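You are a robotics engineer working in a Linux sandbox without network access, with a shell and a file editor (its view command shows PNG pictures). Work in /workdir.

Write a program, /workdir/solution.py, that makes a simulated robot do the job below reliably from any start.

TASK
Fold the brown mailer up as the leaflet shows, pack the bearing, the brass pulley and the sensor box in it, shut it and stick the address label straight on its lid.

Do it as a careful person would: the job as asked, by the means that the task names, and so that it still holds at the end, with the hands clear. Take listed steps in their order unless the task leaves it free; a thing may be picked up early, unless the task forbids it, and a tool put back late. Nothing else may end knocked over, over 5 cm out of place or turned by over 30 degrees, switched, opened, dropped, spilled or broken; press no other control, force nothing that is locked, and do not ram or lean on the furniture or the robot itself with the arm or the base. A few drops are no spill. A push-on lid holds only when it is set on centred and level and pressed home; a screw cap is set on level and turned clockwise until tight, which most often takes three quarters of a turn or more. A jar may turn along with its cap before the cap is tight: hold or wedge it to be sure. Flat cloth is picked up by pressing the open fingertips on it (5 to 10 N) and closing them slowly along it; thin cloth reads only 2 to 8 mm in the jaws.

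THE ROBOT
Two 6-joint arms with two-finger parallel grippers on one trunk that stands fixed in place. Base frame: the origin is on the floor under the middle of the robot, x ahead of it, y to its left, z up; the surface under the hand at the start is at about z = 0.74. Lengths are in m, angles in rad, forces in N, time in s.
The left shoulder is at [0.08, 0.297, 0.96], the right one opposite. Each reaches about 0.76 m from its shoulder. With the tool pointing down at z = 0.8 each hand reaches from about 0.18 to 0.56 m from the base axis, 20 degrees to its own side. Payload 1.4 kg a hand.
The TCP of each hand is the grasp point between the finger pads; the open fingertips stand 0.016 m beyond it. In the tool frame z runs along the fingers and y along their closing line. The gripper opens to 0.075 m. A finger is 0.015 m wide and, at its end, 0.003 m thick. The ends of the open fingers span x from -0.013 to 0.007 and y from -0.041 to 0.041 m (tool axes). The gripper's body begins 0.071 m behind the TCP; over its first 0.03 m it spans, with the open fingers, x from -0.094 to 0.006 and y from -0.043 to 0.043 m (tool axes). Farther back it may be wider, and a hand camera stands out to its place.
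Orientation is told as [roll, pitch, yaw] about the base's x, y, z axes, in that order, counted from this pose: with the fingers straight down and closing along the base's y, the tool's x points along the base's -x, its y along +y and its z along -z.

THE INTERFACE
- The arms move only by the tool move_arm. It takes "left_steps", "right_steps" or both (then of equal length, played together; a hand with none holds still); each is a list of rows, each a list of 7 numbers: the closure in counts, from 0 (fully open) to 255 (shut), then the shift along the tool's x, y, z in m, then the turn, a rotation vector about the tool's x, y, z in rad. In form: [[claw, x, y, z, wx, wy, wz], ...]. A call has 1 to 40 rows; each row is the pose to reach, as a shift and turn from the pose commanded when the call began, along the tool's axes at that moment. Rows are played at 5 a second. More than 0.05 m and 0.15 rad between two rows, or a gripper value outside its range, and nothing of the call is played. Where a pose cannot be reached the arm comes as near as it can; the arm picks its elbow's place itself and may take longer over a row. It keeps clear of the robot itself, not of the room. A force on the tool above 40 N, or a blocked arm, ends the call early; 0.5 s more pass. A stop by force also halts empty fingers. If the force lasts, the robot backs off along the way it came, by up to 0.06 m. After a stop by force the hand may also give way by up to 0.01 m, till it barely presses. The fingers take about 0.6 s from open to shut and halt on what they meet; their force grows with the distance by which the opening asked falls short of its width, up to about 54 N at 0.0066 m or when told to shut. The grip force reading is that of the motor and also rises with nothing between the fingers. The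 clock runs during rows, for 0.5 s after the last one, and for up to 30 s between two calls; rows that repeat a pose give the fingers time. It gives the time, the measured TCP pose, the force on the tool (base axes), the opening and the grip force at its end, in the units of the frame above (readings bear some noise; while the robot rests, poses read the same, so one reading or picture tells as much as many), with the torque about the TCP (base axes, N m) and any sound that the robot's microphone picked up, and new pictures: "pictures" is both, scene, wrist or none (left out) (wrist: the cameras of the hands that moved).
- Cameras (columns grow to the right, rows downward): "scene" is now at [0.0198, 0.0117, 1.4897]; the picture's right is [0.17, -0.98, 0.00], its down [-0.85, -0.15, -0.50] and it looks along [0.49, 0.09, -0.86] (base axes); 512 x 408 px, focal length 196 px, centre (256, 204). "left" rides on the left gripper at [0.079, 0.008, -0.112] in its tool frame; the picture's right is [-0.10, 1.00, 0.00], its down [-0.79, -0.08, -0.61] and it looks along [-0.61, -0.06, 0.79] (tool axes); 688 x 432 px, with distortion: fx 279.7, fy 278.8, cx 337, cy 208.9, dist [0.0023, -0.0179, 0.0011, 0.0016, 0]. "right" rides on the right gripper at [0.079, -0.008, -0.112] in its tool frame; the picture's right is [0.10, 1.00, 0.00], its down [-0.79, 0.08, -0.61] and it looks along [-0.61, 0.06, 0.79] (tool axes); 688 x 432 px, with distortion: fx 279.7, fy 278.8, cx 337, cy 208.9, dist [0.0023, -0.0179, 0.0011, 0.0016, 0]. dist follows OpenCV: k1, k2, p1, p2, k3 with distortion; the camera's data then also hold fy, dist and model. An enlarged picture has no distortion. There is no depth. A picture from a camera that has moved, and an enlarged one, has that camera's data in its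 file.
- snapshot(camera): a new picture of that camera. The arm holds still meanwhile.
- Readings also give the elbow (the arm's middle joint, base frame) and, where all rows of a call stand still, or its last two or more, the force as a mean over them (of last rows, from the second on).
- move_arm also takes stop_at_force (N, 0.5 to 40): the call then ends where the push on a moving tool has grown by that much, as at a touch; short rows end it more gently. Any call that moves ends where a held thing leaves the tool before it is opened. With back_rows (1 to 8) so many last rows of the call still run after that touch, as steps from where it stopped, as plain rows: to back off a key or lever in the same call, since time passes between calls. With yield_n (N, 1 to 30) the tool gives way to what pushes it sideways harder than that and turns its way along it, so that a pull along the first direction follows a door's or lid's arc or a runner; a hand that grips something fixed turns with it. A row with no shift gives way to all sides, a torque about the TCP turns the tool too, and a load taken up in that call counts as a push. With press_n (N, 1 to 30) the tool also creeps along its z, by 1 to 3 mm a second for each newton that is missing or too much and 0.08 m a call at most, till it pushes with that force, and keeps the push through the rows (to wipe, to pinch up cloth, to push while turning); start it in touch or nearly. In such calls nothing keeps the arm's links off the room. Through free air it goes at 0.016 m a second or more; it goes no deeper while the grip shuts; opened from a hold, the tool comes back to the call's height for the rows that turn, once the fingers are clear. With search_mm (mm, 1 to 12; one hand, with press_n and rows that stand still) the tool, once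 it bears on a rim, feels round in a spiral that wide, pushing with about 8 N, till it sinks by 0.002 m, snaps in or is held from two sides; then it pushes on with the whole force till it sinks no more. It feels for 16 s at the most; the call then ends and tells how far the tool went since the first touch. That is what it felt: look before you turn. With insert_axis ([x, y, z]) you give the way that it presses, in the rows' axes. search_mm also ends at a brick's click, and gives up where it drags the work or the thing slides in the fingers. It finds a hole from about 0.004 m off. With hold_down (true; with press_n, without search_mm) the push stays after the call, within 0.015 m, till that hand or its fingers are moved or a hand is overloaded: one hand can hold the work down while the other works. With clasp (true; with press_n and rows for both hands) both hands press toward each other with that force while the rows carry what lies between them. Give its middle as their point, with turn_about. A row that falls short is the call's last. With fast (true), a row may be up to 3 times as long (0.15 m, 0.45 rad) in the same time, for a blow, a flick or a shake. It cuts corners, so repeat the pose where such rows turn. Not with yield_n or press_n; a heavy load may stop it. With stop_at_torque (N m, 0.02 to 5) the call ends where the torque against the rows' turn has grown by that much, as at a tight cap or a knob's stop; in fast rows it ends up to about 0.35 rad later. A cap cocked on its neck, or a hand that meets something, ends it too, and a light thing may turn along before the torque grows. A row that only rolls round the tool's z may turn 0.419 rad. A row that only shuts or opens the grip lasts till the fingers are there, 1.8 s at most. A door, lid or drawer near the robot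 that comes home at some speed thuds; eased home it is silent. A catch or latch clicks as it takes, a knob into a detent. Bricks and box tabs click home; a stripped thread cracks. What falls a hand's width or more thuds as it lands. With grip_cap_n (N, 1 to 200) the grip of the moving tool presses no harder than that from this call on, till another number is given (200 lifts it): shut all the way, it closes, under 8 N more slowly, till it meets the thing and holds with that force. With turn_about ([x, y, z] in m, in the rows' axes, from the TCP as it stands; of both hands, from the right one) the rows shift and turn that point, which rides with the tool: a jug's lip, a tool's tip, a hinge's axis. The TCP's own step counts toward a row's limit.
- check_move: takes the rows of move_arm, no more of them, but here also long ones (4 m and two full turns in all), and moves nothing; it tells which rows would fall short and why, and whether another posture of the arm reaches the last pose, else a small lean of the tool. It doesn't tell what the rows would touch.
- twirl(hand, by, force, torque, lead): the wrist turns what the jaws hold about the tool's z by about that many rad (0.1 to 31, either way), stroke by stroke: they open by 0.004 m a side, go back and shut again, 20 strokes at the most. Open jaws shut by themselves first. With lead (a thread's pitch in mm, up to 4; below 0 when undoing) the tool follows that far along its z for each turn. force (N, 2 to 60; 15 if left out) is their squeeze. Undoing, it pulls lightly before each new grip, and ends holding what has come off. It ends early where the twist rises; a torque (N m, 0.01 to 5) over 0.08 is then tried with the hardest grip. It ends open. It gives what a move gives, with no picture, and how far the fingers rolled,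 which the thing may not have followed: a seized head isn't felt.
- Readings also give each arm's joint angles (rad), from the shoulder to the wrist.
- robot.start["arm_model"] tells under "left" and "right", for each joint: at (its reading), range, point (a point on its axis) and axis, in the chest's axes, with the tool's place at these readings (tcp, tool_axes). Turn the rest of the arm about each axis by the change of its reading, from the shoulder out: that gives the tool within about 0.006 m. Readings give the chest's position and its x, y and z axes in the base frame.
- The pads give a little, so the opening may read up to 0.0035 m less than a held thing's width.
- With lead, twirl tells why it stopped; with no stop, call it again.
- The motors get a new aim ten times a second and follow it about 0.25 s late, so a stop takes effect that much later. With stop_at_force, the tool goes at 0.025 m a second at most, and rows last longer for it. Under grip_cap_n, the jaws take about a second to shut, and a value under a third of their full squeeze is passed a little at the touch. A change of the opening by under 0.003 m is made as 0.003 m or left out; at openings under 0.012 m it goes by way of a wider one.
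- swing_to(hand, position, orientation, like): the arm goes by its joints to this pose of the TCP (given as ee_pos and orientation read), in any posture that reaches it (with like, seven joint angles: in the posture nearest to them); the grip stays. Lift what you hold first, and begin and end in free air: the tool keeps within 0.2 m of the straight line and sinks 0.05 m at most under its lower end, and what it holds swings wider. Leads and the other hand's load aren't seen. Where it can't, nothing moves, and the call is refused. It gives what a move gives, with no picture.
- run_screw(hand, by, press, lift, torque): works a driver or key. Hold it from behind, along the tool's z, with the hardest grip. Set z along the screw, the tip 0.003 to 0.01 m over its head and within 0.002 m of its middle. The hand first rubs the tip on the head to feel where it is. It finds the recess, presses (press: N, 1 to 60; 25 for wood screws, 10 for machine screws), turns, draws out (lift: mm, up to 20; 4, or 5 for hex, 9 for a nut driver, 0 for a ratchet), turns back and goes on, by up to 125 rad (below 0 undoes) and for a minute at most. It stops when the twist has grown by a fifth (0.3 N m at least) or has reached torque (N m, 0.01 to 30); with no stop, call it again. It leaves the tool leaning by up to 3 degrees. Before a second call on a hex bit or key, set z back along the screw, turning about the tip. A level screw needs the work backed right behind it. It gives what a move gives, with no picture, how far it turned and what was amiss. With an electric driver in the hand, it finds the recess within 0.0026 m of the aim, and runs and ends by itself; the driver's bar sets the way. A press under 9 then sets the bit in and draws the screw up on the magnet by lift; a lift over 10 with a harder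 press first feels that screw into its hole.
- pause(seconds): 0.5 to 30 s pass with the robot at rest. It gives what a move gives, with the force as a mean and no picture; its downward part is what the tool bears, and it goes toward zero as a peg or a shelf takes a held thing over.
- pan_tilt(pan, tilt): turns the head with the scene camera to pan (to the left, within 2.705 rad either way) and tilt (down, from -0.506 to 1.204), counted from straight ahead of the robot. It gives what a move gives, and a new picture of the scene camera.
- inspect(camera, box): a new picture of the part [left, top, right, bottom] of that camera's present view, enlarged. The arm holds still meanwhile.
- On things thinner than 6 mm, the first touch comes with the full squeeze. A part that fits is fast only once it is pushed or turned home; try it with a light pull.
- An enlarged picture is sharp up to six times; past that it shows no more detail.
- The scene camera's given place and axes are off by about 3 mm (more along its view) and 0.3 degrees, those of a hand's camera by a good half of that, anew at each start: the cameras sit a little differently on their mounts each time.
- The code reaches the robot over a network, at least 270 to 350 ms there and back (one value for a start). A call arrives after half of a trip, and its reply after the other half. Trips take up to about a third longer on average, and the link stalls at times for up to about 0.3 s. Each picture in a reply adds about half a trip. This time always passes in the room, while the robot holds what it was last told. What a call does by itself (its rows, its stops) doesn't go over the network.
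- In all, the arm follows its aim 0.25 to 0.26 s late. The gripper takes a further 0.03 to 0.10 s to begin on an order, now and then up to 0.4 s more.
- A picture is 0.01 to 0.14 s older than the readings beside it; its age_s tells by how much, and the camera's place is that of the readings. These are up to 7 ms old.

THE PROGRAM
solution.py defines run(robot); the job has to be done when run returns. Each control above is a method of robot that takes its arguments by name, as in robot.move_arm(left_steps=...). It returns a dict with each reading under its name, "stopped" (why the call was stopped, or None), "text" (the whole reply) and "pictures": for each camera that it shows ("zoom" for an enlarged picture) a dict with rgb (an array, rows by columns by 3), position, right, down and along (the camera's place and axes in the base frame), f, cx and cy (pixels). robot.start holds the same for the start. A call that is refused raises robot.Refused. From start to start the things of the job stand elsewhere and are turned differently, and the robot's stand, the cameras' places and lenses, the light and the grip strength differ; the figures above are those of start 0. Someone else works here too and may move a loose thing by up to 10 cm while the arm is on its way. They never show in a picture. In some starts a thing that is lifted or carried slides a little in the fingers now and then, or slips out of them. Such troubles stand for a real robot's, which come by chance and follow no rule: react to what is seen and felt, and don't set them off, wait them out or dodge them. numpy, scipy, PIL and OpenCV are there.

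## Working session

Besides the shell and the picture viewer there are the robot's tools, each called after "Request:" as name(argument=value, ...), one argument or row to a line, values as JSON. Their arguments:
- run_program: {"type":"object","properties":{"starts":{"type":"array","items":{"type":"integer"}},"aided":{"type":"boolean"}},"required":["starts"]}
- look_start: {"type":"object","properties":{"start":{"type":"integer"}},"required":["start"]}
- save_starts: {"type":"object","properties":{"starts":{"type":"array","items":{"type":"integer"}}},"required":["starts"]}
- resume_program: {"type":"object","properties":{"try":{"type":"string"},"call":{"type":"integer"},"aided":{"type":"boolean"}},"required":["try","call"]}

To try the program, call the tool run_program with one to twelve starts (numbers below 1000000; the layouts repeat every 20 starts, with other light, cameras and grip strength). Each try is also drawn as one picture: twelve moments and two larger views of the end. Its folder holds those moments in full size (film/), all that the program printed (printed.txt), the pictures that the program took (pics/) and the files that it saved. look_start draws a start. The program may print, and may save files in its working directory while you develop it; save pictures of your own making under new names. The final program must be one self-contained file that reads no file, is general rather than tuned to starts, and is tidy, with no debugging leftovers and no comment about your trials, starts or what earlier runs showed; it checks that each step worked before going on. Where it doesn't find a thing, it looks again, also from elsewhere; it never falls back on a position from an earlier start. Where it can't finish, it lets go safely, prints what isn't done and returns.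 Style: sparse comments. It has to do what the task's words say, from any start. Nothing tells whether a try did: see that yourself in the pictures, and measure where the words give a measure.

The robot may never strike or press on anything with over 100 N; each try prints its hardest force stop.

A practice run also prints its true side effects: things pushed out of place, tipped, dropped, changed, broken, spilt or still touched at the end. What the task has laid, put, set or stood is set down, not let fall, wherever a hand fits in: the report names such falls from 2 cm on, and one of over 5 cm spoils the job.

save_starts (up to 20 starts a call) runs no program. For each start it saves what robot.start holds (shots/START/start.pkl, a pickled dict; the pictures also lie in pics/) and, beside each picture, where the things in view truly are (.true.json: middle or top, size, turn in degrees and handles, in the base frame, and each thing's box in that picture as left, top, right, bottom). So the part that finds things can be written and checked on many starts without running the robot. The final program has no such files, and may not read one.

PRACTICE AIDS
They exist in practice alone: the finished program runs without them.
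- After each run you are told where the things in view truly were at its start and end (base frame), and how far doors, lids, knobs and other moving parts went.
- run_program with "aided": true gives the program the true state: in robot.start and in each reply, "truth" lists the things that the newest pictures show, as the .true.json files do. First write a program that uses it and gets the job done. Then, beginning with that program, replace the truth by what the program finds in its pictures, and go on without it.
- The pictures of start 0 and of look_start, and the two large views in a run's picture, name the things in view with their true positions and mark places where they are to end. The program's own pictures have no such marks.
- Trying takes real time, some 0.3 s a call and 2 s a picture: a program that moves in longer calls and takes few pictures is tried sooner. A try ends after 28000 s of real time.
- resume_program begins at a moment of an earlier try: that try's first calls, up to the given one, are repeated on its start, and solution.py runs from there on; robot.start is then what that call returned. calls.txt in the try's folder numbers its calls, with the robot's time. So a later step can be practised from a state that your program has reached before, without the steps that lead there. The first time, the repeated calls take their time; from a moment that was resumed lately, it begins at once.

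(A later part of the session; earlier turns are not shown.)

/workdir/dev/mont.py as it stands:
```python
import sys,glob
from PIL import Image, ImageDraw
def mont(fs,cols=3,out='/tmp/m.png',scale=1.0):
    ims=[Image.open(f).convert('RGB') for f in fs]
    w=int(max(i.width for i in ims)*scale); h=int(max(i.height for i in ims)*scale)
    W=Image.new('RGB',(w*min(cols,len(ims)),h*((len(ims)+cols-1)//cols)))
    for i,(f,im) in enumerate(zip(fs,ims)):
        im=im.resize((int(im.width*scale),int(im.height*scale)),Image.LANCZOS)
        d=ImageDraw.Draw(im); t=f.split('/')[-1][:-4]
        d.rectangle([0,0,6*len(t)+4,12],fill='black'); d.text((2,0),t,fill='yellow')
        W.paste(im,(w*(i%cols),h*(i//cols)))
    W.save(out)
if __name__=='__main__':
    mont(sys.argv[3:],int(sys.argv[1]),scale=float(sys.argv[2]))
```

```bash
cd /workdir; ls runs/094_start139/pics | grep png | tr '\n' ' '; sed -n '/^def spot/,/^def find_leaflet/p' src/b_see.py; sed -n '1,110p' src/b_see.py
```

```text
000_left.png 000_right.png 000_scene.png 002_scene.png 003_zoom.png 004_zoom.png 005_zoom.png 006_zoom.png 008_zoom.png 009_zoom.png 011_zoom.png 012_zoom.png 014_zoom.png 015_zoom.png 017_left.png 017_right.png 019_left.png 019_right.png 020_left.png 020_right.png 024_zoom.png 030_left.png 046_left.png 062_zoom.png 063_zoom.png 064_zoom.png 065_zoom.png 066_zoom.png 067_zoom.png 068_zoom.png 069_zoom.png 071_zoom.png 072_zoom.png 074_zoom.png 075_zoom.png 076_zoom.png 077_zoom.png 079_zoom.png 080_zoom.png 081_zoom.png 082_zoom.png 083_zoom.png 090_scene.png def spot(view, name, centre, reach, step, yaws, packed=False):
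    """How well, where and at what yaw the thing's pattern fits best within this reach of the centre."""
    top, half, *patterns = LOOKS[name]
    centre = np.r_[centre[:2], TABLE + top * MM + CARD * packed]
    slant = (view.at - centre) / (view.at - centre)[2]
    ring = np.array([heading(a) for a in (np.arange(24) + 0.5) * 15 * DEG])

    def template(patches, yaw):
        image = np.full(grid(half * MM, step).shape, BROWN * 0.7 if packed else BLUE, np.uint8).repeat(3, 0).repeat(3, 1)
        for colour, a, b, radius, u, v, *depths in patches:
            P = (ring * radius + np.sign(ring) * (a, b, 0) + (u, v, 0)) @ rot(Z * yaw).T
            corners = corners_on(np.vstack([P + depth * slant for depth in depths]) * MM, 0, len(image) // 2 * step / 3, step / 3)
            cv2.fillConvexPoly(image, cv2.convexHull(corners), colour.tolist(), shift=4)
        return cv2.GaussianBlur(image, (0, 0), 1.5)[1::3, 1::3]

    image = view.plan(view.rgb.astype(np.float32), centre, half * MM + reach, step)
    score, shift, yaw = max((best_match(image, functools.partial(template, patches), yaws, step, cv2.TM_CCOEFF_NORMED)
                             for patches in patterns), key=lambda f: f[0])
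    return score, Box(centre + shift, wrap(yaw))


def find_leaflet(view):


# ---------------------------------------------------------------- cameras

class View:
    """A picture and the camera that took it."""

    def __init__(self, picture, card=None):
        self.rgb = np.asarray(picture['rgb'])
        self.at = np.array(picture['position'], float)
        self.R = Rotation.from_matrix(np.column_stack([picture[k] for k in ('right', 'down', 'along')])).as_matrix()
        self.f = np.array([picture['f'], picture.get('fy') or picture['f']])
        self.c = np.array([picture['cx'], picture['cy']]) - 0.5
        self.dist = picture.get('dist')
        self.size = np.array(self.rgb.shape[1::-1])
        im = cv2.GaussianBlur(self.rgb.astype(np.float32), (0, 0), 0.7)
        self.warmth = (im[..., 0] - im[..., 2]) / (im[..., 0] + im[..., 2] + 40)
        self.brown = np.clip(8 * (self.warmth + 0.15 - (card or np.percentile(self.warmth, 96))), -1, 1)

    def pixel(self, P, at=None, R=None):
        v = (P - (self.at if at is None else at)) @ (self.R if R is None else R)
        z = np.maximum(v[..., 2], 1e-3)
        x, y = v[..., 0] / z, v[..., 1] / z
        if self.dist is not None:
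            k1, k2, p1, p2, k3 = self.dist
            r = np.minimum(x * x + y * y, 2.6)
            g = 1 + r * (k1 + r * (k2 + r * k3))
            x, y = x * g + 2 * p1 * x * y + p2 * (r + 2 * x * x), y * g + p1 * (r + 2 * y * y) + 2 * p2 * x * y
        return np.stack([x, y], -1) * self.f + self.c

    def inside(self, q, margin=0):
        return ((q > margin) & (q < self.size - 1 - margin)).all(-1)

    def plan(self, image, centre, half, step):
        """The image as if seen from straight above, at the height of `centre`; rows run along x."""
        return sample(image, self.pixel(centre + grid(half, step)))

    def cast(self, P, z=TABLE):
        """Where the sight lines through these points meet a level plane."""
        return self.at + (P - self.at) * ((z - self.at[2]) / (P[..., 2:] - self.at[2]))


class Eye:
    """The head camera, turned to the table."""

    def __init__(self, robot):
        self.robot, self.ahead = robot, 0.0
        picture = robot.pan_tilt(pan=0, tilt=1.1)['pictures']['scene']
        self.card = np.percentile(View(picture).warmth, 99.3)
        self.wide = View(picture, self.card)

    def zoom(self, centre, radius):
        q, size = self.wide.pixel(centre + radius * np.array([X, -X, Y, -Y])), self.wide.size
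        half = size * np.clip((np.ptp(q, axis=0) / size).max(), 1 / 6, 1) / 2
        mid = np.clip((q.min(0) + q.max(0)) / 2, half, size - half)
        view = View(self.robot.inspect(camera='scene', box=[round(k) for k in (*mid - half, *mid + half)])['pictures']['zoom'], self.card)
        view.at += self.ahead * self.wide.R[:, 2]
        return view

    def gauge(self, box):
        """Corrects the camera's place along its view by the known size of the flat blank."""
        view = self.zoom(box.at(0, 70), 0.24)
        rim = Rim(view, box, {})
        q = view.pixel(rim.points(outlines(box, {}, view.at)))
        seen, ok = seek_edges(view, q, rim.normal, 5)
        outward = ((q - q.mean(0)) * rim.normal).sum(1)
        scale = np.linalg.lstsq(np.c_[outward, rim.normal][ok], ((seen - q) * rim.normal).sum(1)[ok], rcond=None)[0][0]
        self.ahead += np.clip(scale * np.linalg.norm(box.centre - view.at), -0.015, 0.015)


def grid(half, step):
    k = np.arange(-round(half / step), round(half / step) + 1) * step
    return k[:, None, None] * X + k[:, None] * Y


def best_match(image, template, yaws, step, method):
    """The score, shift from the image's middle and yaw at which the template fits best."""
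    found = []
    for yaw in yaws:
        score = cv2.matchTemplate(image, template(yaw).astype(np.float32), method)
        k = np.unravel_index(score.argmax(), score.shape)
        found.append((score[k], np.r_[k - (np.array(score.shape) - 1) / 2, 0] * step, yaw))
    return max(found, key=lambda f: f[0])


def sample(image, q):
    m = np.clip(q, -1e4, 1e4).astype(np.float32).reshape(len(q), -1, 2)
    return cv2.remap(image, m, None, cv2.INTER_LINEAR).reshape(q.shape[:-1] + image.shape[2:])


def seek_edges(view, q, n, reach):
    """Where card gives way to background along each normal."""
    d = np.arange(-reach - 2, reach + 2.01, 0.5)
    s = sample(view.brown, q[:, None] + n[:, None] * d[None, :, None])
    sharp = np.maximum(s[:, 2:-6] - s[:, 6:-2], 0)
    k = (s[:, :-8] - s[:, 8:] + sharp).argmax(1)
    i, d = np.arange(len(k)), d[4:-4]
    found = (s[i, k] > 0.15) & (s[i, k + 8] < -0.15) & view.inside(q, reach + 3)
    w = sharp ** 2 * (abs(d[None] - d[k][:, None]) <= 2)
    return q + n * ((w * d).sum(1) / (w.sum(1) + 1e-9))[:, None], found


def robust_step(f, x, prior, scale):
    r = f(x)
    J = np.stack([(f(x + e * 1e-5) - r) / 1e-5 for e in np.eye(len(x))], 1)
    w = 1 / (1 + (r / scale) ** 2)
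    H = J.T @ (J * w[:, None]) + np.diag(prior)
    return x - np.linalg.solve(H, J.T @ (w * r)), r, H
```

```bash
cd /workdir; sed -n '/^BLUE/,/^def spot/p' src/b_see.py | head -50; grep -n "LOOKS" -B12 -A18 src/b_see.py | sed -n 1,60p; P=runs/094_start139/pics; python3 dev/mont.py 3 1 $P/006_zoom.png $P/008_zoom.png $P/030_left.png $P/063_zoom.png $P/064_zoom.png $P/066_zoom.png
```

```text
BLUE, WHITE, GREY, DARK, BROWN = np.array([(85, 105, 150), (235, 235, 235), (95, 100, 105), (25, 25, 30), (215, 175, 125)])
BRASS = np.array([[(105, 85, 35), (95, 65, 15)], [(185, 140, 55), (125, 85, 25)], [(245, 230, 120), (140, 110, 35)], [(255, 255, 230), (185, 150, 70)]])
PRINT = [(WHITE, 26, 39, 0, 0, 0, 0, 0), (WHITE * 0.6, 18, 5.5, 0, 0, 29.5, 0, 0), (WHITE * 0.8, 22, 3, 0, 0, 17, 0, 0), (WHITE * 0.7, 18, 6, 0, 0, -23, 0, 0)]
LOOKS = {  # the top's height, half the pattern's width, and its patches in each light: colour, half sizes, rounding, middle, depths (mm)
    'bearing': (18, 30, [((DARK + BLUE) / 2, 0, 0, 23.2, 0, 0, 0, 18), (WHITE, 0, 0, 23.2, 0, 0, 0, 0), (GREY, 0, 0, 19, 0, 0, 0, 0),
                         (WHITE, 0, 0, 13.2, 0, 0, 0, 0), (DARK, 0, 0, 9.6, 0, 0, 0, 0)]),
    'pulley': (26, 30, *([(side, 0, 0, 21, 0, 0, 8, 26), (top, 0, 0, 21, 0, 0, 8, 8), (side, 0, 0, 12, 0, 0, 0, 8),
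                          (top, 0, 0, 12, 0, 0, 0, 0), (DARK, 0, 0, 4.8, 0, 0, 0, 0)] for top, side in BRASS)),
    'sensor box': (26, 48, [(GREY * 1.2, 39, 22, 0, 0, 0, 0, 26), (WHITE, 39, 22, 0, 0, 0, 0, 0), (BLUE * 1.1, 39, 9, 0, 0, 13, 0, 0),
                            ((BLUE + WHITE) / 2, 33, 5.5, 0, 0, 13, 0, 0), (WHITE * 0.7, 18, 4, 0, -14, -13, 0, 0)]),
    'label': (75, 58, [((GREY + DARK) / 2, 59, 53, 0, 0, 47, 0, 75), (GREY, 59, 53, 0, 0, 47, 0, 0), (WHITE * 0.8, 50, 4, 0, 0, -12, 0, 0), *PRINT]),
    'stuck label': (54, 46, [(BROWN, 70, 70, 0, 0, 0, 0, 0), *PRINT])}
LEAFLET = 0.19


def spot(view, name, centre, reach, step, yaws, packed=False):
307-                out.append(weight @ np.r_[p - at, rotvec(Q @ R.T)])
308-            return np.concatenate(out)
309-
310-        self.x = least_squares(miss, self.x, loss='soft_l1', f_scale=2.0, x_scale=self.SPREAD).x
311-        self.arms.offset, self.arms.shift = {'left': self.x[:6], 'right': self.x[12:18]}, self.x[24:]
312-
313-
314-# ---------------------------------------------------------------- finding the other things
315-
316-BLUE, WHITE, GREY, DARK, BROWN = np.array([(85, 105, 150), (235, 235, 235), (95, 100, 105), (25, 25, 30), (215, 175, 125)])
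317-BRASS = np.array([[(105, 85, 35), (95, 65, 15)], [(185, 140, 55), (125, 85, 25)], [(245, 230, 120), (140, 110, 35)], [(255, 255, 230), (185, 150, 70)]])
318-PRINT = [(WHITE, 26, 39, 0, 0, 0, 0, 0), (WHITE * 0.6, 18, 5.5, 0, 0, 29.5, 0, 0), (WHITE * 0.8, 22, 3, 0, 0, 17, 0, 0), (WHITE * 0.7, 18, 6, 0, 0, -23, 0, 0)]
319:LOOKS = {  # the top's height, half the pattern's width, and its patches in each light: colour, half sizes, rounding, middle, depths (mm)
320-    'bearing': (18, 30, [((DARK + BLUE) / 2, 0, 0, 23.2, 0, 0, 0, 18), (WHITE, 0, 0, 23.2, 0, 0, 0, 0), (GREY, 0, 0, 19, 0, 0, 0, 0),
321-                         (WHITE, 0, 0, 13.2, 0, 0, 0, 0), (DARK, 0, 0, 9.6, 0, 0, 0, 0)]),
322-    'pulley': (26, 30, *([(side, 0, 0, 21, 0, 0, 8, 26), (top, 0, 0, 21, 0, 0, 8, 8), (side, 0, 0, 12, 0, 0, 0, 8),
323-                          (top, 0, 0, 12, 0, 0, 0, 0), (DARK, 0, 0, 4.8, 0, 0, 0, 0)] for top, side in BRASS)),
324-    'sensor box': (26, 48, [(GREY * 1.2, 39, 22, 0, 0, 0, 0, 26), (WHITE, 39, 22, 0, 0, 0, 0, 0), (BLUE * 1.1, 39, 9, 0, 0, 13, 0, 0),
325-                            ((BLUE + WHITE) / 2, 33, 5.5, 0, 0, 13, 0, 0), (WHITE * 0.7, 18, 4, 0, -14, -13, 0, 0)]),
326-    'label': (75, 58, [((GREY + DARK) / 2, 59, 53, 0, 0, 47, 0, 75), (GREY, 59, 53, 0, 0, 47, 0, 0), (WHITE * 0.8, 50, 4, 0, 0, -12, 0, 0), *PRINT]),
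327-    'stuck label': (54, 46, [(BROWN, 70, 70, 0, 0, 0, 0, 0), *PRINT])}
328-LEAFLET = 0.19
329-
330-
331-def spot(view, name, centre, reach, step, yaws, packed=False):
332-    """How well, where and at what yaw the thing's pattern fits best within this reach of the centre."""
333:    top, half, *patterns = LOOKS[name]
334-    centre = np.r_[centre[:2], TABLE + top * MM + CARD * packed]
335-    slant = (view.at - centre) / (view.at - centre)[2]
336-    ring = np.array([heading(a) for a in (np.arange(24) + 0.5) * 15 * DEG])
337-
338-    def template(patches, yaw):
339-        image = np.full(grid(half * MM, step).shape, BROWN * 0.7 if packed else BLUE, np.uint8).repeat(3, 0).repeat(3, 1)
340-        for colour, a, b, radius, u, v, *depths in patches:
341-            P = (ring * radius + np.sign(ring) * (a, b, 0) + (u, v, 0)) @ rot(Z * yaw).T
342-            corners = corners_on(np.vstack([P + depth * slant for depth in depths]) * MM, 0, len(image) // 2 * step / 3, step / 3)
343-            cv2.fillConvexPoly(image, cv2.convexHull(corners), colour.tolist(), shift=4)
344-        return cv2.GaussianBlur(image, (0, 0), 1.5)[1::3, 1::3]
345-
346-    image = view.plan(view.rgb.astype(np.float32), centre, half * MM + reach, step)
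347-    score, shift, yaw = max((best_match(image, functools.partial(template, patches), yaws, step, cv2.TM_CCOEFF_NORMED)
348-                             for patches in patterns), key=lambda f: f[0])
349-    return score, Box(centre + shift, wrap(yaw))
350-
351-
```

View /tmp/m.png

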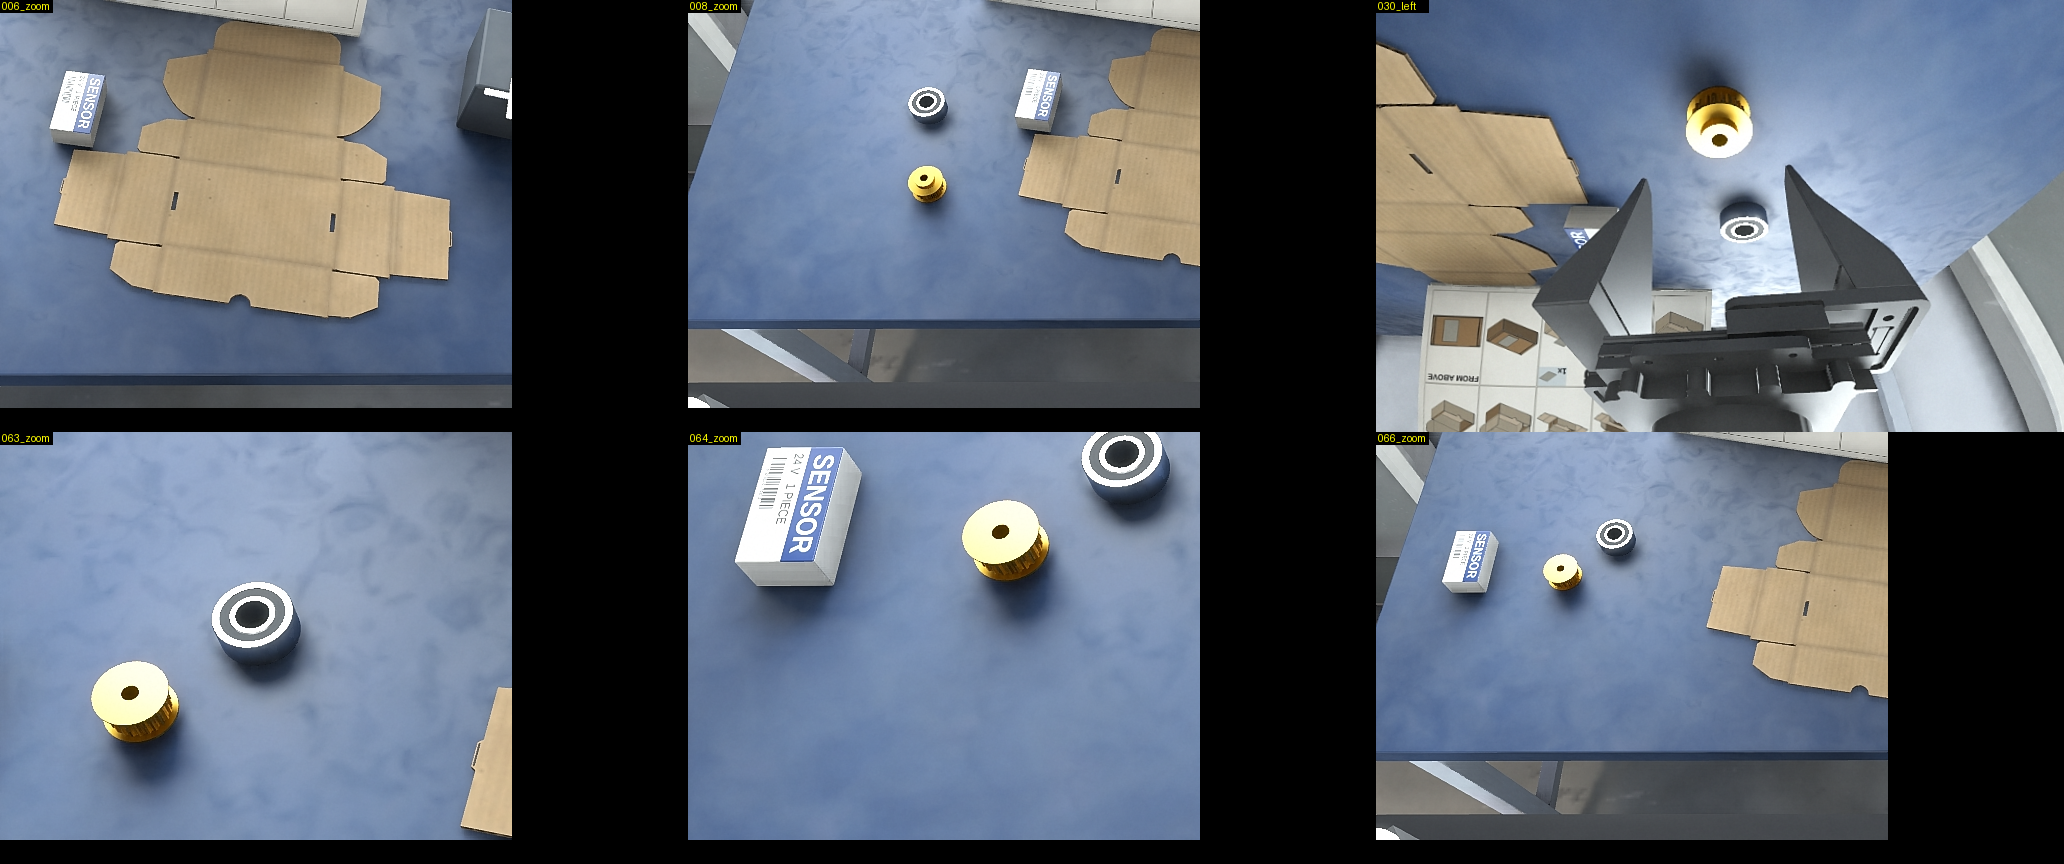

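```bash
cd /workdir; ./lg 094_start143 | cut -c1-200 | sed -n '/== back/,$p'
```

```text
== back: call 84 sim 261 real 598
 87 look (407 69 -90) seen 0.72 err(6 1 0.2) back=79 lid=3 | bw=81 fw=86 lbe=-10 rfe=6
== take: call 88 sim 272 real 630
 90 [278] ear over: r(89 22 18) e(3 4 -2) g0 F(1 0 1)
 91 [280] ear free: r(143 24 65) e(-1 -1 -6) g0 F(0 4 -3)
 93 [286] ear over: r(53 -43 14) e(1 -9 -3) g0 F(1 1 1)
 94 [289] ear free: r(139 -17 59) e(1 2 -6) g0 F(-2 2 -2)
 96 [294] ear over: r(47 55 36) e(-5 18 14) g0 F(1 -1 0)
 97 [297] ear free: r(140 26 69) e(1 4 -3) g0 F(-2 2 -1)
 99 look (407 69 -90) seen 0.74 err(6 1 0.2) back=65 lid=3 right wing=-1 | fw=86 lbe=-10 rfe=90
101 [308] ear down: r(84 25 26) e(-1 0 -3) g2 F(-2 3 10)
102 [311] let go: r(86 0 77) e(1 3 -4) g30 F(-4 3 -2)
104 look (407 69 -90) seen 0.77 err(6 1 -0.3) back=79 lid=1 right wing=-2 | fw=86 lbe=-10 rfe=90
== ears1: call 105 sim 316 real 768
107 [324] edge: r(162 -26 9) e(-3 2 -4) g70 F(5 -1 -1) l(60 -57 27) e(3 -2 -3) g3 F(1 -1 18)
108 [328] top bent: r(72 -28 40) e(-2 -1 -3) g70 F(3 -2 0)
110 look (407 69 -90) seen 0.70 err(5 1 -0.2) right top=10 | fw=86 lbe=-10 rfe=90 rwt=16
112 [340] edge: r(141 -21 19) e(-24 6 7) g70 F(1 1 2) l(60 -57 27) e(3 -2 -2) g3 F(1 -1 17)
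114 [348] edge: r(140 -21 18) e(-26 7 5) g70 F(2 0 -2) l(60 -57 27) e(3 -2 -2) g3 F(-1 0 17)
116 [355] edge: r(133 -17 22) e(-33 10 9) g70 F(2 -1 0) l(60 -57 27) e(3 -1 -2) g3 F(1 -1 18)
118 [362] edge: r(134 -18 22) e(-32 9 9) g70 F(0 0 2) l(60 -57 27) e(3 -1 -2) g3 F(0 0 18)
120 [369] edge: r(136 -21 19) e(-30 6 7) g70 F(2 -1 0) l(60 -57 27) e(3 -1 -2) g3 F(0 0 18)
121 [373] top bent: r(100 -26 38) e(26 1 -5) g70 F(5 -2 2)
123 look (409 70 -89) seen 0.59 err(6 1 0.0) right top=26 | fw=86 lbe=-10 rfe=90 riw=2.9 rwt=21
125 [386] edge: r(144 -24 17) e(-21 3 3) g70 F(1 -2 -3) l(60 -57 27) e(3 -1 -2) g3 F(-1 -1 16)
126 [389] top bent: r(96 -26 39) e(22 1 -5) g70 F(5 0 2)
128 look (409 70 -89) seen 0.57 err(6 0 0.0) right top=30 | fw=86 lbe=-10 rfe=90 riw=3.1 rwt=21
!! stopped in row 4 (right hand): the force on the tool passed its limit at 40 N (the reading 3 of 12 []
132 [403] side ajar: r(74 -29 83) e(-18 -5 12) g73 F(1 0 -1)
133 [408] side up: r(54 -25 74) e(-7 -1 8) g73 F(4 -1 1)
135 [413] stroke 0: r(78 -19 54) e(-7 1 32) g3 F(3 -4 20)
140 look (411 79 -88) seen 0.68 err(6 1 -0.4) right outer=50 back=78 lid=1 | bw=79 fw=87 lbe=-10 row=51 rwt=19
143 [430] side ajar: r(74 -26 83) e(-19 -2 11) g75 F(1 -1 -2)
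144 [435] side up: r(59 -21 69) e(-1 3 3) g75 F(6 -1 1)
146 [441] stroke 0: r(82 -20 29) e(-3 0 7) g24 F(0 0 8)
147 [443] stroke 1: r(93 -23 26) e(-2 -3 4) g20 F(0 -2 16)
148 [446] stroke 2: r(93 -22 28) e(8 -2 6) g19 F(2 -2 12)
149 [449] stroke 3: r(91 -24 31) e(-1 -4 9) g9 F(0 -1 17)
150 [451] stroke 4: r(87 -21 33) e(2 -1 11) g6 F(0 0 14)
151 [456] stroke 5: r(81 -25 34) e(0 -4 -7) g24 F(4 -1 2)
152 [461] stroke 6: r(87 -23 32) e(2 -3 11) g5 F(1 -3 9)
156 look (412 79 -88) seen 0.67 err(5 0 -0.2) right outer=50 back=78 lid=1 | fw=87 lbe=-10 row=50 rwt=2.4
159 [477] side ajar: r(74 -26 80) e(-18 -2 9) g75 F(1 0 -1)
160 [481] side up: r(59 -19 68) e(-1 5 1) g75 F(5 -1 -2)
162 [487] stroke 0: r(80 -17 32) e(-5 3 11) g21 F(1 -1 9)
163 [490] stroke 1: r(93 -20 29) e(-2 0 6) g18 F(-1 0 18)
164 [492] stroke 2: r(92 -19 31) e(7 1 9) g17 F(2 -1 13)
165 [495] stroke 3: r(92 -21 33) e(0 -1 10) g9 F(0 -2 18)
166 [497] stroke 4: r(87 -18 34) e(2 2 13) g6 F(1 -1 14)
167 [502] stroke 5: r(81 -24 34) e(0 -3 -7) g24 F(1 2 3)
168 [507] stroke 6: r(87 -23 33) e(2 -3 11) g5 F(2 -3 11)
169 [510] stroke 7: r(91 -24 30) e(-4 -4 8) g12 F(2 -8 20)
!! stopped in row 8 (right hand): the held thing left the tool; the commanded pose is now the 7 of 8 []
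171 [515] stroke 8: r(88 -22 32) e(3 -2 10) g6 F(5 -8 14)
172 [517] stroke 9: r(92 -25 31) e(0 -5 9) g9 F(1 -3 17)
173 [520] stroke 10: r(88 -22 33) e(3 -2 11) g6 F(0 -3 14)
174 [525] stroke 11: r(82 -28 34) e(2 -6 -7) g23 F(2 0 0)
175 [530] stroke 12: r(87 -27 31) e(2 -7 9) g6 F(0 -1 10)
176 [532] stroke 13: r(90 -29 29) e(-5 -9 6) g12 F(0 -4 19)
177 [535] stroke 14: r(87 -26 31) e(2 -6 9) g6 F(0 -2 14)
178 [538] stroke 15: r(91 -28 29) e(-1 -8 7) g9 F(1 -2 17)
179 [540] stroke 16: r(86 -25 31) e(1 -5 9) g6 F(1 -2 13)
!! stopped in row 23 (right hand): the held thing left the tool; the commanded pose is now th 22 of 23 []
181 [549] stroke 17: r(82 -30 33) e(1 -8 -8) g24 F(1 0 0)
182 [553] stroke 18: r(86 -27 31) e(1 -7 9) g5 F(0 -1 10)
187 look (413 80 -88) seen 0.64 err(6 0 -0.1) right outer=51 back=77 lid=1 | fw=87 lbe=-10 row=51 rwt=2.6
190 [571] side ajar: r(77 -24 80) e(-16 0 9) g75 F(1 0 -1)
191 [575] side up: r(59 -21 69) e(-1 3 3) g75 F(4 0 1)
193 [580] stroke 0: r(86 -19 35) e(1 1 13) g9 F(0 -2 10)
194 [583] stroke 1: r(90 -22 32) e(-5 -2 10) g11 F(0 -2 19)
195 [585] stroke 2: r(87 -20 34) e(2 0 13) g6 F(0 -1 12)
196 [588] stroke 3: r(92 -23 33) e(0 -3 10) g8 F(0 -2 18)
197 [590] stroke 4: r(86 -20 34) e(1 0 13) g6 F(5 -3 12)
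198 [596] stroke 5: r(83 -24 36) e(2 -3 -6) g23 F(3 -1 2)
199 [600] stroke 6: r(87 -23 33) e(2 -3 12) g5 F(1 -3 10)
203 look (411 80 -88) seen 0.67 err(5 1 0.0) right outer=51 back=77 lid=1 | fw=87 lbe=-10 row=51 rwt=2.8
FAILED a side wall does not latch
```

```bash
cd /workdir; cat src/a_core.py | sed -n '95,272p'; cat src/x_dbg.py
```

```text
def inverse(h, p, R):
    """Joint angles and their least margin to a limit (negative: out of reach)."""
    w = p + R @ WRIST - shoulder(h)
    az = np.arctan2(w[1], w[0])
    f = heading(az)
    z = R[:, 2]
    pitch = np.arctan2(z @ f, z[2]) % (2 * np.pi)
    e = np.sin(pitch) * Z - np.cos(pitch) * f
    a = w @ f - 0.02 - HAND * np.sin(pitch), w[2] - HAND * np.cos(pitch)
    d = np.hypot(*a)
    bend = np.arccos(np.clip((d * d - UPPER ** 2 - FORE ** 2) / (2 * UPPER * FORE), -1, 1))
    lift = np.arctan2(*a) - np.arctan2(FORE * np.sin(bend), UPPER + FORE * np.cos(bend))
    q = np.array([-SIDE[h] * az, lift, bend + CRANK, pitch - lift - bend - CRANK,
                  np.arcsin(np.clip(z[1] * f[0] - z[0] * f[1], -1, 1)),
                  np.arctan2(R[:, 1] @ e, -R[:, 0] @ e)])
    return q, min((q - LIMITS[:, 0]).min(), (LIMITS[:, 1] - q).min(), 8 * (UPPER + FORE - d))


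class Aim:
    """Where the point between the fingertips is to be, with the opening and the push to exert."""

    def __init__(self, p, R, gap, push=(0, 0, 0), twist=(0, 0, 0)):
        self.p, self.R, self.gap = np.array(p, float), R, gap
        self.push, self.twist = np.array(push, float), np.array(twist, float)

    def but(self, shift=0.0, **new):
        a = Aim(**{**vars(self), **new})
        a.p = a.p + shift
        return a

    def toward(self, b, t):
        def mix(u, v):
            return u + (v - u) * t
        return Aim(mix(self.p, b.p), self.R @ rot(rotvec(self.R.T @ b.R) * t), mix(self.gap, b.gap),
                   mix(self.push, b.push), mix(self.twist, b.twist))


class Arms:
    """Moves the soft arms in true coordinates, allowing for joint errors and joint springs."""

    def __init__(self, robot):
        self.robot = robot
        self.reply = robot.start
        self.offset = {h: np.zeros(6) for h in HANDS}
        self.trim = {h: np.zeros(6) for h in HANDS}
        self.shift = np.zeros(3)
        self.sent, self.aim = {}, {}
        self.clicked, self.unsure = False, set()
        for h in HANDS:
            self.resync(h, self.gap(h))

    def read(self, h):
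        R = Rotation.from_euler('xyz', self.reply[h + '_orientation']).as_matrix() @ DOWN
        return np.array(self.reply[h + '_ee_pos']) + TIP * R[:, 2], R

    def joints(self, h):
        return inverse(h, *self.read(h))[0]

    def pose(self, h):
        p, R = forward(h, self.joints(h) + self.offset[h])[:2]
        return p + self.shift, R

    def gap(self, h):
        return self.reply[h + '_finger_gap']

    def force(self, h):
        return np.array(self.reply[h + '_ft_force'])

    def resync(self, h, gap):
        self.sent[h] = self.read(h)
        self.aim[h] = Aim(*self.pose(h), gap)
        self.trim[h] = np.zeros(6)

    def command(self, h, a):
        q = inverse(h, a.p - self.shift, a.R)[0]
        p, _, points, axes = forward(h, q)
        load = np.cross(axes, p - points) @ a.push + axes @ a.twist
        q = q - self.offset[h] + self.trim[h] + load / STIFFNESS
        p, R = forward(h, np.clip(q, LIMITS[:, 0] + 0.01, LIMITS[:, 1] - 0.01))[:2]
        return p, R

    def reseat(self, *hands):
        """Rows count from the last command, which a call cut short leaves in doubt; a swing in free air fixes it anew."""
        for h in self.unsure & set(hands):
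            self.trim[h] = np.zeros(6)
            p, R = self.command(h, self.aim[h])
            with contextlib.suppress(self.robot.Refused):
                self.reply = self.robot.swing_to(hand=h, position=(p - TIP * R[:, 2]).tolist(),
                                                 orientation=Rotation.from_matrix(R @ DOWN).as_euler('xyz').tolist())
                self.sent[h] = p, R
                self.unsure.remove(h)

    def count(self, h, a, b, step, turn):
        was, now = self.command(h, a), self.command(h, b)
        n = max(np.linalg.norm(b.p - a.p) / step, np.linalg.norm(now[0] - was[0]) / 0.04,
                np.linalg.norm(rotvec(was[1].T @ now[1])) / turn, np.linalg.norm(b.push - a.push) / 5)
        return max(1, int(np.ceil(n - 1e-6)))

    def plan(self, ways, step, turn):
        """Rows for each hand; ways with equally many aims keep in step."""
        legs = {h: list(zip([self.aim[h]] + way[:-1], way)) for h, way in ways.items()}
        counts = {h: [self.count(h, a, b, step, turn) for a, b in legs[h]] for h in ways}
        if len(set(map(len, ways.values()))) == 1:
            counts = dict.fromkeys(ways, np.max(list(counts.values()), 0))
        rows = {h: [] for h in ways}
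        for h in ways:
            p, R = self.sent[h]
            for (a, b), n in zip(legs[h], counts[h]):
                for k in range(1, n + 1):
                    c = a.toward(b, k / n)
                    q, Q = self.command(h, c)
                    spin = rotvec(R.T @ Q)
                    far = np.linalg.norm(q - p) + TIP * np.linalg.norm(spin)
                    m = int(max(far / 0.048, np.linalg.norm(spin) / 0.145)) + 1
                    rows[h] += [(c, p + (q - p) * j / m, R @ rot(spin * j / m)) for j in range(1, m + 1)]
                    p, R = q, Q
        return rows

    def play(self, rows, pictures, options):
        """Sends the rows; returns how many of them were played before a stop, or None if there was none."""
        n = max(map(len, rows.values()))
        for r in rows.values():
            r += r[-1:] * (n - len(r))
        for i in range(0, n, 40):
            steps = {}
            for h, r in rows.items():
                p, R = self.sent[h]
                steps[h + '_steps'] = [
                    [int(round(255 * np.clip(1 - a.gap / OPEN, 0, 1)))]
                    + (R.T @ (q - TIP * Q[:, 2] - p) + TIP * Z).tolist() + rotvec(R.T @ Q).tolist()
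                    for a, q, Q in r[i:i + 40]]
            self.reply = self.robot.move_arm(pictures=pictures if i + 40 >= n else 'none', **steps, **options)
            self.clicked |= 'click' in self.reply['text']
            stop, short = self.reply['stopped'], re.search(r'row (\d+): the arm would meet', self.reply['text'])
            row = re.search(r'row (\d+)', stop or '')
            last = min(n, i + (int(row[1]) if row else int(short[1]) - 1 if short else 40)) - 1
            if last >= 0:
                for h, r in rows.items():
                    self.aim[h], self.sent[h] = r[last][0], r[last][1:]
            if stop or 'short by' in self.reply['text']:
                self.unsure.update(HANDS)
                print('!!', (stop or '')[:90], last, 'of', n, [l[:5] + l[56:220] for l in self.reply['text'].split('\n') if 'short by' in l])  #DBG
            if stop or short:
                return last
        return None

    def go(self, ways, step=0.035, turn=0.135, pictures='none', resume=2, **options):
        """Plays a list of aims for each hand given; after a stop the pushes are taken up again, a little eased."""
        rows = self.plan(ways, step, turn)
        done = self.play(rows, pictures, options)
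        if not self.reply['stopped']:
            return done is None
        hit = [h for h in HANDS if h + ' hand' in self.reply['stopped']]
        was = dict(self.aim)
        for h in HANDS:
            self.resync(h, was[h].gap)
        if not resume:
            return False

        def eased(h, a):
            return a.but(push=a.push * 0.8) if h in hit and np.linalg.norm(a.push) > 9 else a

        again = {h: [was[h].but(push=was[h].push / 5), eased(h, was[h])] for h in HANDS if h in ways or was[h].push.any()}
        for h in again:
            again[h] += [eased(h, a) for a, _, _ in rows[h][done:]] if h in ways else again[h][-1:] * (max(map(len, rows.values())) - done)
        return self.go(again, step, turn, pictures, resume - 1, **options)

    def settle(self, *hands, within=1.2 * MM, tries=2, **options):
        """Trims away the lag that friction leaves in free air."""
        for _ in range(tries):
            off = [h for h in hands if np.linalg.norm(self.pose(h)[0] - self.aim[h].p) > within]
            if not off:
                return
            for h in off:
                a = self.aim[h]
                lag = inverse(h, a.p - self.shift, a.R)[0] - self.offset[h] - self.joints(h)
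                self.trim[h] = np.clip(self.trim[h] + lag, -0.025, 0.025)
            self.go({h: [self.aim[h]] for h in off}, **options)


import sys, time, pickle, glob, os, traceback
sys.stdout = open('log.txt', 'w', buffering=1)
np.set_printoptions(linewidth=200, suppress=True)
T0 = time.time()
DBG = {'truth': {}}
TNAME = {'bearing': 'bearing', 'pulley': 'brass pulley', 'sensor box': 'sensor box', 'label': 'address label', 'stuck label': 'address label'}


def angles(r):
    ab = lambda n: ''.join(w[0] for w in n.replace('brown mailer ', '').split()) if n != 'brown mailer lid' else 'lid'
    o = ' '.join('%s=%s' % (ab(t['name']), round(t['now'], 1) if 0.25 < abs(t['now']) < 5 else round(t['now'])) for t in sorted(r.get('truth', []), key=lambda t: t['name']) if 'now' in t and abs(t['now']) > 1.9)
    return o


def truepose(r):
    T = {t['name'].replace('brown mailer ', ''): t for t in r.get('truth', [])}
    if 'brown mailer' in T:
        m = T['brown mailer']; a0 = m['yaw'] * DEG
        d = [wrap(np.arctan2(t['axis'][1], t['axis'][0]) - a0, np.pi / 2) for t in r['truth'] if 'axis' in t and abs(t['axis'][2]) < 0.05]
        d = [x for x in d if abs(x) < 0.03]
        return Box(m['centre'], a0 + (np.mean(d) if d else 0))
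    a, b = T.get('left outer wall'), T.get('right outer wall')
    if a and b and abs(a['now'] - b['now']) < 5:
        d = np.subtract(b['centre'], a['centre']); return Box(np.add(a['centre'], b['centre']) / 2, np.arctan2(d[1], d[0]))


class Counted:
    def __init__(self, robot):
        self.r, self.n, self.last, self.seen = robot, 0, robot.start, robot.start
        self.start, self.Refused = robot.start, robot.Refused

    def __getattr__(self, name):
        def call(**k):
            self.n += 1
            self.last = getattr(self.r, name)(**k)
            if self.last.get('pictures'): self.seen = self.last
            return self.last
        return call


def I(v): return ' '.join('%d' % round(x) for x in v)


def note(F, tag, *hands, look=None):
    A = F.arms
    if not isinstance(A, Arms): return
    o = '%3d [%.0f] %s:' % (A.robot.n, A.reply['time_s'], tag)
    for h in hands:
        p, R = A.pose(h); a = A.aim[h]; M = F.axes(h)
        o += ' %s(%s) e(%s) g%.0f F(%s)' % (h[0], I(M.T @ (p - F.box.centre) * 1000), I(M.T @ (p - a.p) * 1000), A.gap(h) * 1000, I(M.T @ A.force(h)))
    if 'click' in A.reply['text']: o += ' CLICK'
    if look is not None and PEEK and any(k in tag for k in PEEK):
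        F.eye.zoom(F.box.centre + F.axes(hands[0]) @ [look[0] * 0.5, look[1] * 0.5, 30] * MM, 0.13); o += ' ' + angles(A.robot.last)
    print(o)


def note_look(F, box, folds, seen, free):
    t = truepose(F.robot.seen)
    e = '' if t is None else 'err(%s %.1f)' % (I((box.centre - t.centre)[:2] * 1000), wrap(box.yaw - t.yaw) / DEG)
    print('%3d look (%s %.0f) seen %.2f %s %s | %s' % (F.robot.n, I(box.centre[:2] * 1000), box.yaw / DEG, seen, e, ' '.join('%s=%.0f' % (k, folds[k]) for k in free), angles(F.robot.seen)))


def note_thing(F, name, score, place, more=''):
    for t in F.robot.seen.get('truth', []): DBG['truth'][t['name']] = t
    t = DBG['truth'].get(TNAME[name])
    e = '' if t is None or place is None else 'err(%s%s) tilt %s' % (I((place.centre - t['centre'])[:2] * 1000), ' %.0f' % (wrap(place.yaw - t['yaw'] * DEG) / DEG) if name in ('label', 'sensor box', 'stuck label') else '', t['tilt'])
    print('%3d %s %.2f (%s) %s %s' % (F.robot.n, name, score, I(place.centre[:2] * 1000), e, more))


Folder.note, Job.note_look, Job.note_thing = note, note_look, note_thing
PEEK = ()


class Pk(pickle.Pickler):
    def persistent_id(self, o):
        if isinstance(o, Counted): return 'ROBOT'
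        return o.__name__ if isinstance(o, type) and o.__module__ == Pk.__module__ else None

    def reducer_override(self, o):
        if type(o).__module__ == Pk.__module__ and not isinstance(o, (type, Counted)) and hasattr(o, '__dict__') and not callable(o):
            d = dict(vars(o))
            if isinstance(o, Arms): d['reply'] = None
            if isinstance(o, View): d = {k: v for k, v in d.items() if k not in ('rgb', 'warmth', 'brown')}
            return type(o).__new__, (type(o),), d
        return NotImplemented


class Upk(pickle.Unpickler):
    def persistent_load(self, name):
        return DBG['robot'] if name == 'ROBOT' else globals()[name]


def staged(robot, stages, last=None):
    if ':' in last: last = dict(k.split(':') for k in last.split(',')).get(os.getcwd().split('start')[-1])
    robot = DBG['robot'] = Counted(robot)
    key = lambda r: np.r_[r['time_s'] / 200, r['left_ee_pos'], r['right_ee_pos']]
    names = [n for n, _ in stages]; k0 = 0
    try:
        if robot.start['time_s'] > 0:
            files = sorted(glob.glob('/workdir/runs/*_%s/state_*.pkl' % os.getcwd().split('_')[-1]), reverse=True)[:120]
            d, st = min(((np.linalg.norm(s[0] - key(robot.start)), s) for s in (Upk(open(f, 'rb')).load() for f in files)), key=lambda x: round(x[0], 4))
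            print('resumed', st[1], 'mismatch %.4f' % d)
            _, done, robot.n, F = st
            F.arms.reply = robot.start
            k0 = names.index(done) + 1
        else:
            F = Job(robot)
        for name, fn in stages[k0:names.index(last) + 1 if last else None]:
            fn(F)
            if robot.last is not F.arms.reply: F.arms.reply = robot.pause(seconds=0.5)
            print('== %s: call %d sim %d real %d' % (name, robot.n, F.arms.reply['time_s'], time.time() - T0))
            with open('state_%s.pkl' % name, 'wb') as f: Pk(f).dump((key(F.arms.reply), name, robot.n, F))
    except Failed as e:
        print('FAILED', e)
        F.give_up()
    except Exception:
        print(traceback.format_exc()[-900:])
    robot.pan_tilt(pan=2.5, tilt=-0.5)


def calnote(F):
    x = F.cal.x
    print('cal', [F.cal.count(h) for h in HANDS], np.round(x[:6] / DEG, 1), np.round(x[12:18] / DEG, 1), np.round(x[24:] * 1000, 1))


def placenote(F):
    print('places', {k: I([*b.centre[:2] * 1000, b.yaw / DEG]) for k, b in F.places.items()}, 'space', I([1000 * s for s in F.space.values()]), 'pivot', I(F.pivot[:2] * 1000), 'leaflet', I([*F.leaflet.at(0, -40)[:2] * 1000, F.leaflet.yaw / DEG]), 'edges', I([F.front * 1000, F.left * 1000]))


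STAGES = [('survey', Job.survey), ('cal', lambda F: (F.measure_arms(), calnote(F))), ('plan', lambda F: (F.choose_places(), placenote(F))),
          ('clear', Job.clear_table), ('blank', Job.place_blank), ('cal2', lambda F: (F.refine_arms(), calnote(F))),
          ('front', Job.raise_front), ('back', Job.raise_back), ('take', Job.take_front), ('ears1', lambda F: F.fold_ears('right')), ('side1', lambda F: F.fold_side('right')),
          ('swap', Job.change_hands), ('ears2', lambda F: F.fold_ears('left')), ('side2', lambda F: F.fold_side('left')), ('set', Job.set_for_packing),
          ('bearing', lambda F: F.pack('bearing')), ('pulley', lambda F: F.pack('pulley')), ('sensor', lambda F: F.pack('sensor box')),
          ('wings', Job.fold_wings), ('flap', lambda F: F.flap('right')), ('shut', Job.close_lid),
          ('label', Job.stick_label)]
```

```bash
cd /workdir; ./lg 094_start146 | cut -c1-210 | sed -n '1,/== front/p'; ./lg 094_start133 | cut -c1-210 | sed -n '/== shut/,$p'; grep -n "stopped\|force" runs/094_start133/calls.txt | tail -3 | cut -c1-300
```

```text
## 094_start146
 4 look (321 -161 -30) seen 0.73 err(-4 -8 -0.2) | 
 6 look (321 -162 -30) seen 0.81 err(-4 -9 -0.2) | 
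 8 bearing 0.92 (204 181) err(-4 -7) tilt 0 
 8 pulley 0.85 (485 124) err(-3 -8) tilt 0 
 8 sensor box 0.84 (340 201) err(-4 -8 0) tilt 0 
 8 label 0.83 (286 -445) err(-3 -10 0) tilt 0 
== survey: call 9 sim 23 real 55
 14 look (321 -162 -30) seen 0.81 err(-4 -9 -0.2) | 
cal [3, 3] [-0.2 1.5 -2.5 1.1 0.4 -1.9] [-1.6 -3.1 3.3 -4.5 2. 4.4] [-9.8 -4.7 0.2]
== cal: call 15 sim 46 real 122
places {'walls': '300 30 -82', 'right': '385 30 -90', 'left': '405 -10 -90', 'lid': '410 15 -90'} space -7 18 18 pivot 331 36 leaflet 564 -68 -90 edges 180 502
== plan: call 15 sim 46 real 146
 17 sensor box 0.85 (340 203) err(-4 -6 0) tilt 0 space 14 grip [86. 15. 0. 0.08]
 21 [72] shut: l(171 325 11) e(2 0 -2) g44 F(0 0 1)
 23 [74] lifted: l(168 325 48) e(-1 0 0) g44 F(1 0 0)
 25 [81] parked [0.5 0.32] True: l(88 506 49) e(-1 0 1) g44 F(-3 2 0)
 29 bearing 0.61 (203 180) err(-5 -8) tilt 0 space 8 grip [315. -25. 0. 0.08]
 33 [98] shut: l(282 236 6) e(2 0 -1) g46 F(1 1 0)
 35 [101] lifted: l(280 236 43) e(0 -1 0) g46 F(-3 1 -3)
 37 [106] parked [0.38 0.38] True: l(228 495 43) e(-1 -1 1) g46 F(2 -1 0)
 41 pulley 0.84 (487 128) err(-1 -4) tilt 0 space 22 grip [345. 15. 0. 0.08]
 45 [123] shut: l(6 333 3) e(3 -1 -2) g39 F(-1 0 0)
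 47 [125] lifted: l(4 334 41) e(0 0 0) g39 F(-5 1 -3)
 48 [130] parked [0.48 0.44] True: l(168 602 43) e(0 2 1) g39 F(0 1 -2)
 51 look (321 -162 -30) seen 0.81 err(-4 -9 -0.2) | 
 54 bearing 1.06 (384 373) err(-4 -9) tilt 0 
 54 pulley 0.93 (485 435) err(-4 -8) tilt 0 
 54 sensor box 0.97 (500 314) err(-4 -8 0) tilt 0 
== clear: call 55 sim 142 real 312
 55 [142] cage 17 turn -52 of -52 [(array([-138, 58]), (-40, -8)), (array([138, -58]), (0, 0))]:
!! 22 of 24 ["left : row 24 (row 24: the arm would meet the robot's body; short by 0.024 m and 0.0 rad)"]
 60 [155] landed: l(153 72 2) e(1 0 1) g0 F(-1 -1 5) r(155 -70 7) e(3 2 7) g0 F(2 0 5)
 61 [157] seated: l(143 64 2) e(5 6 0) g0 F(4 3 5) r(132 -53 7) e(-6 5 0) g0 F(1 -1 2)
!! stopped in row 6 (left hand): the force on the tool passed its limit at 40 N (the readings 5 of 23 []
 67 look (283 -64 -46) seen 0.07 err(-41 27 -14.9) | 
 69 look (320 -99 -31) seen 0.81 err(-4 -8 0.0) | 
 71 look (320 -100 -31) seen 0.81 err(-4 -9 0.0) | 
 71 [168] cage 24 turn -51 of -51 [(array([-138, 58]), (-40, -8)), (array([138, -58]), (0, 0))]:
!! 18 of 20 ["left : row 20 (row 20: the arm would meet the robot's body; short by 0.023 m and 0.0 rad)"]
 76 [187] landed: l(151 70 2) e(-1 -2 1) g0 F(0 0 5) r(155 -69 7) e(3 3 7) g0 F(0 0 8)
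 77 [189] seated: l(135 58 2) e(-3 0 0) g0 F(3 3 3) r(137 -55 7) e(-1 3 0) g0 F(1 -1 3)
!! stopped in row 6 (left hand): the force on the tool passed its limit at 40 N (the readings 5 of 19 []
 83 look (318 -44 -50) seen 0.05 err(-4 -7 -16.1) | 
 85 look (318 -45 -34) seen 0.81 err(-4 -8 0.1) | 
 87 look (318 -45 -34) seen 0.81 err(-4 -8 0.0) | 
 87 [200] cage 24 turn -48 of -48 [(array([-138, 58]), (-40, -8)), (array([138, -58]), (0, 0))]:
 90 [216] landed: l(153 71 2) e(1 -1 1) g0 F(1 0 6) r(152 -72 8) e(0 0 8) g0 F(0 0 9)
 91 [218] seated: l(142 61 2) e(4 3 0) g0 F(3 2 4) r(141 -62 8) e(3 -4 0) g0 F(1 -3 4)
 92 [222] slid: l(114 194 1) e(8 0 0) g0 F(3 1 4) r(3 -76 7) e(11 14 3) g0 F(4 -2 4)
 93 [223] trimmed: l(106 196 1) e(6 3 0) g0 F(4 1 3) r(1 -77 7) e(17 23 3) g0 F(5 4 7)
 96 look (308 33 -80) seen 0.94 err(-4 -8 -0.0) | 
 96 [230] space -13:
== blank: call 97 sim 232 real 494
102 look (308 33 -80) seen 0.94 err(-4 -8 -0.0) | 
102 [246] space -13:
cal [6, 6] [-1.8 1.9 -3.3 1.7 0.2 -0.3] [-0.4 -0.7 0.9 -4.5 1.5 5.6] [-18.6 -13.5 0.5]
== cal2: call 103 sim 257 real 545
105 look (308 33 -80) seen 0.90 err(-4 -8 -0.0) front=2 right front ear=-1 | 
105 [262] space -13:
107 [273] edge: r(92 -69 9) e(-6 0 -1) g71 F(6 -1 -1) l(42 -29 2) e(6 -5 -4) g0 F(0 1 24)
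109 [282] ear pinched: r(95 -89 16) e(-1 -1 1) g2 F(2 0 3) l(42 -29 3) e(6 -5 -4) g0 F(1 1 24)
110 [285] lifted: r(95 -47 39) e(-2 10 -1) g3 F(5 -6 -3) l(43 -27 4) e(7 -3 -3) g0 F(1 0 26)
113 look (311 36 -79) seen 0.59 err(-4 -8 -0.3) front=22 right front ear=28 | fw=26 rfe=25
114 [299] pushed: r(73 -35 37) e(1 9 2) g34 F(0 -5 -3) l(42 -29 2) e(7 -2 -4) g0 F(1 1 23)
115 [301] gripped: r(73 -52 32) e(1 5 0) g3 F(1 -1 4) l(42 -29 2) e(7 -2 -4) g0 F(1 3 23)
117 [307] bent: r(65 -14 23) e(-7 14 3) g3 F(1 3 12)
118 [311] released: r(73 -57 78) e(1 -1 -4) g30 F(0 -1 -2)
120 look (304 33 -78) seen 0.93 err(-4 -8 -0.2) front=68 right front ear=37 | rfe=3.8
== front: call 121 sim 316 real 697
== shut: call 311 sim 837 real 2041
313 look (447 20 -89) seen 0.93 err(2 5 -0.1) | lbe=89 lfe=89 liw=85 llw=103 low=90 lwt=94 rfe=89 riw=95 row=90 rwt=84
315 label 0.98 (377 -261) err(2 4 -0) tilt 0 
315 [853] slope 20 room 6:
319 label 0.18 (357 -280) err(-18 -15 47) tilt 0 
321 label 0.98 (377 -261) err(2 4 -0) tilt 0 
321 [868] slope 20 room 6:
324 label 0.16 (358 -280) err(-17 -15 48) tilt 0 
326 [878] at label: r(263 -98 74) e(0 0 -1) g28 F(-1 0 -1)
329 [885] label up: r(253 -112 134) e(2 2 -1) g0 F(-1 2 -1)
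334 [892] bare 0.15:
335 [896] label down: r(16 -25 75) e(-2 2 7) g0 F(3 0 3)
338 [908] label free: r(16 -63 75) e(-2 1 1) g12 F(-1 1 0) l(-15 22 53) e(3 0 -3) g0 F(-1 2 10)
!! stopped in row 24 (left hand): the force on the tool passed its limit at 40 N (the reading 63 of 87 []
347 look (447 20 -89) seen 0.93 err(2 5 -0.1) | 
348 stuck label 0.78 (450 3) err(3 5 0) tilt 3 at [17. 3.] askew 0.1
== label: call 349 sim 947 real 2268
```

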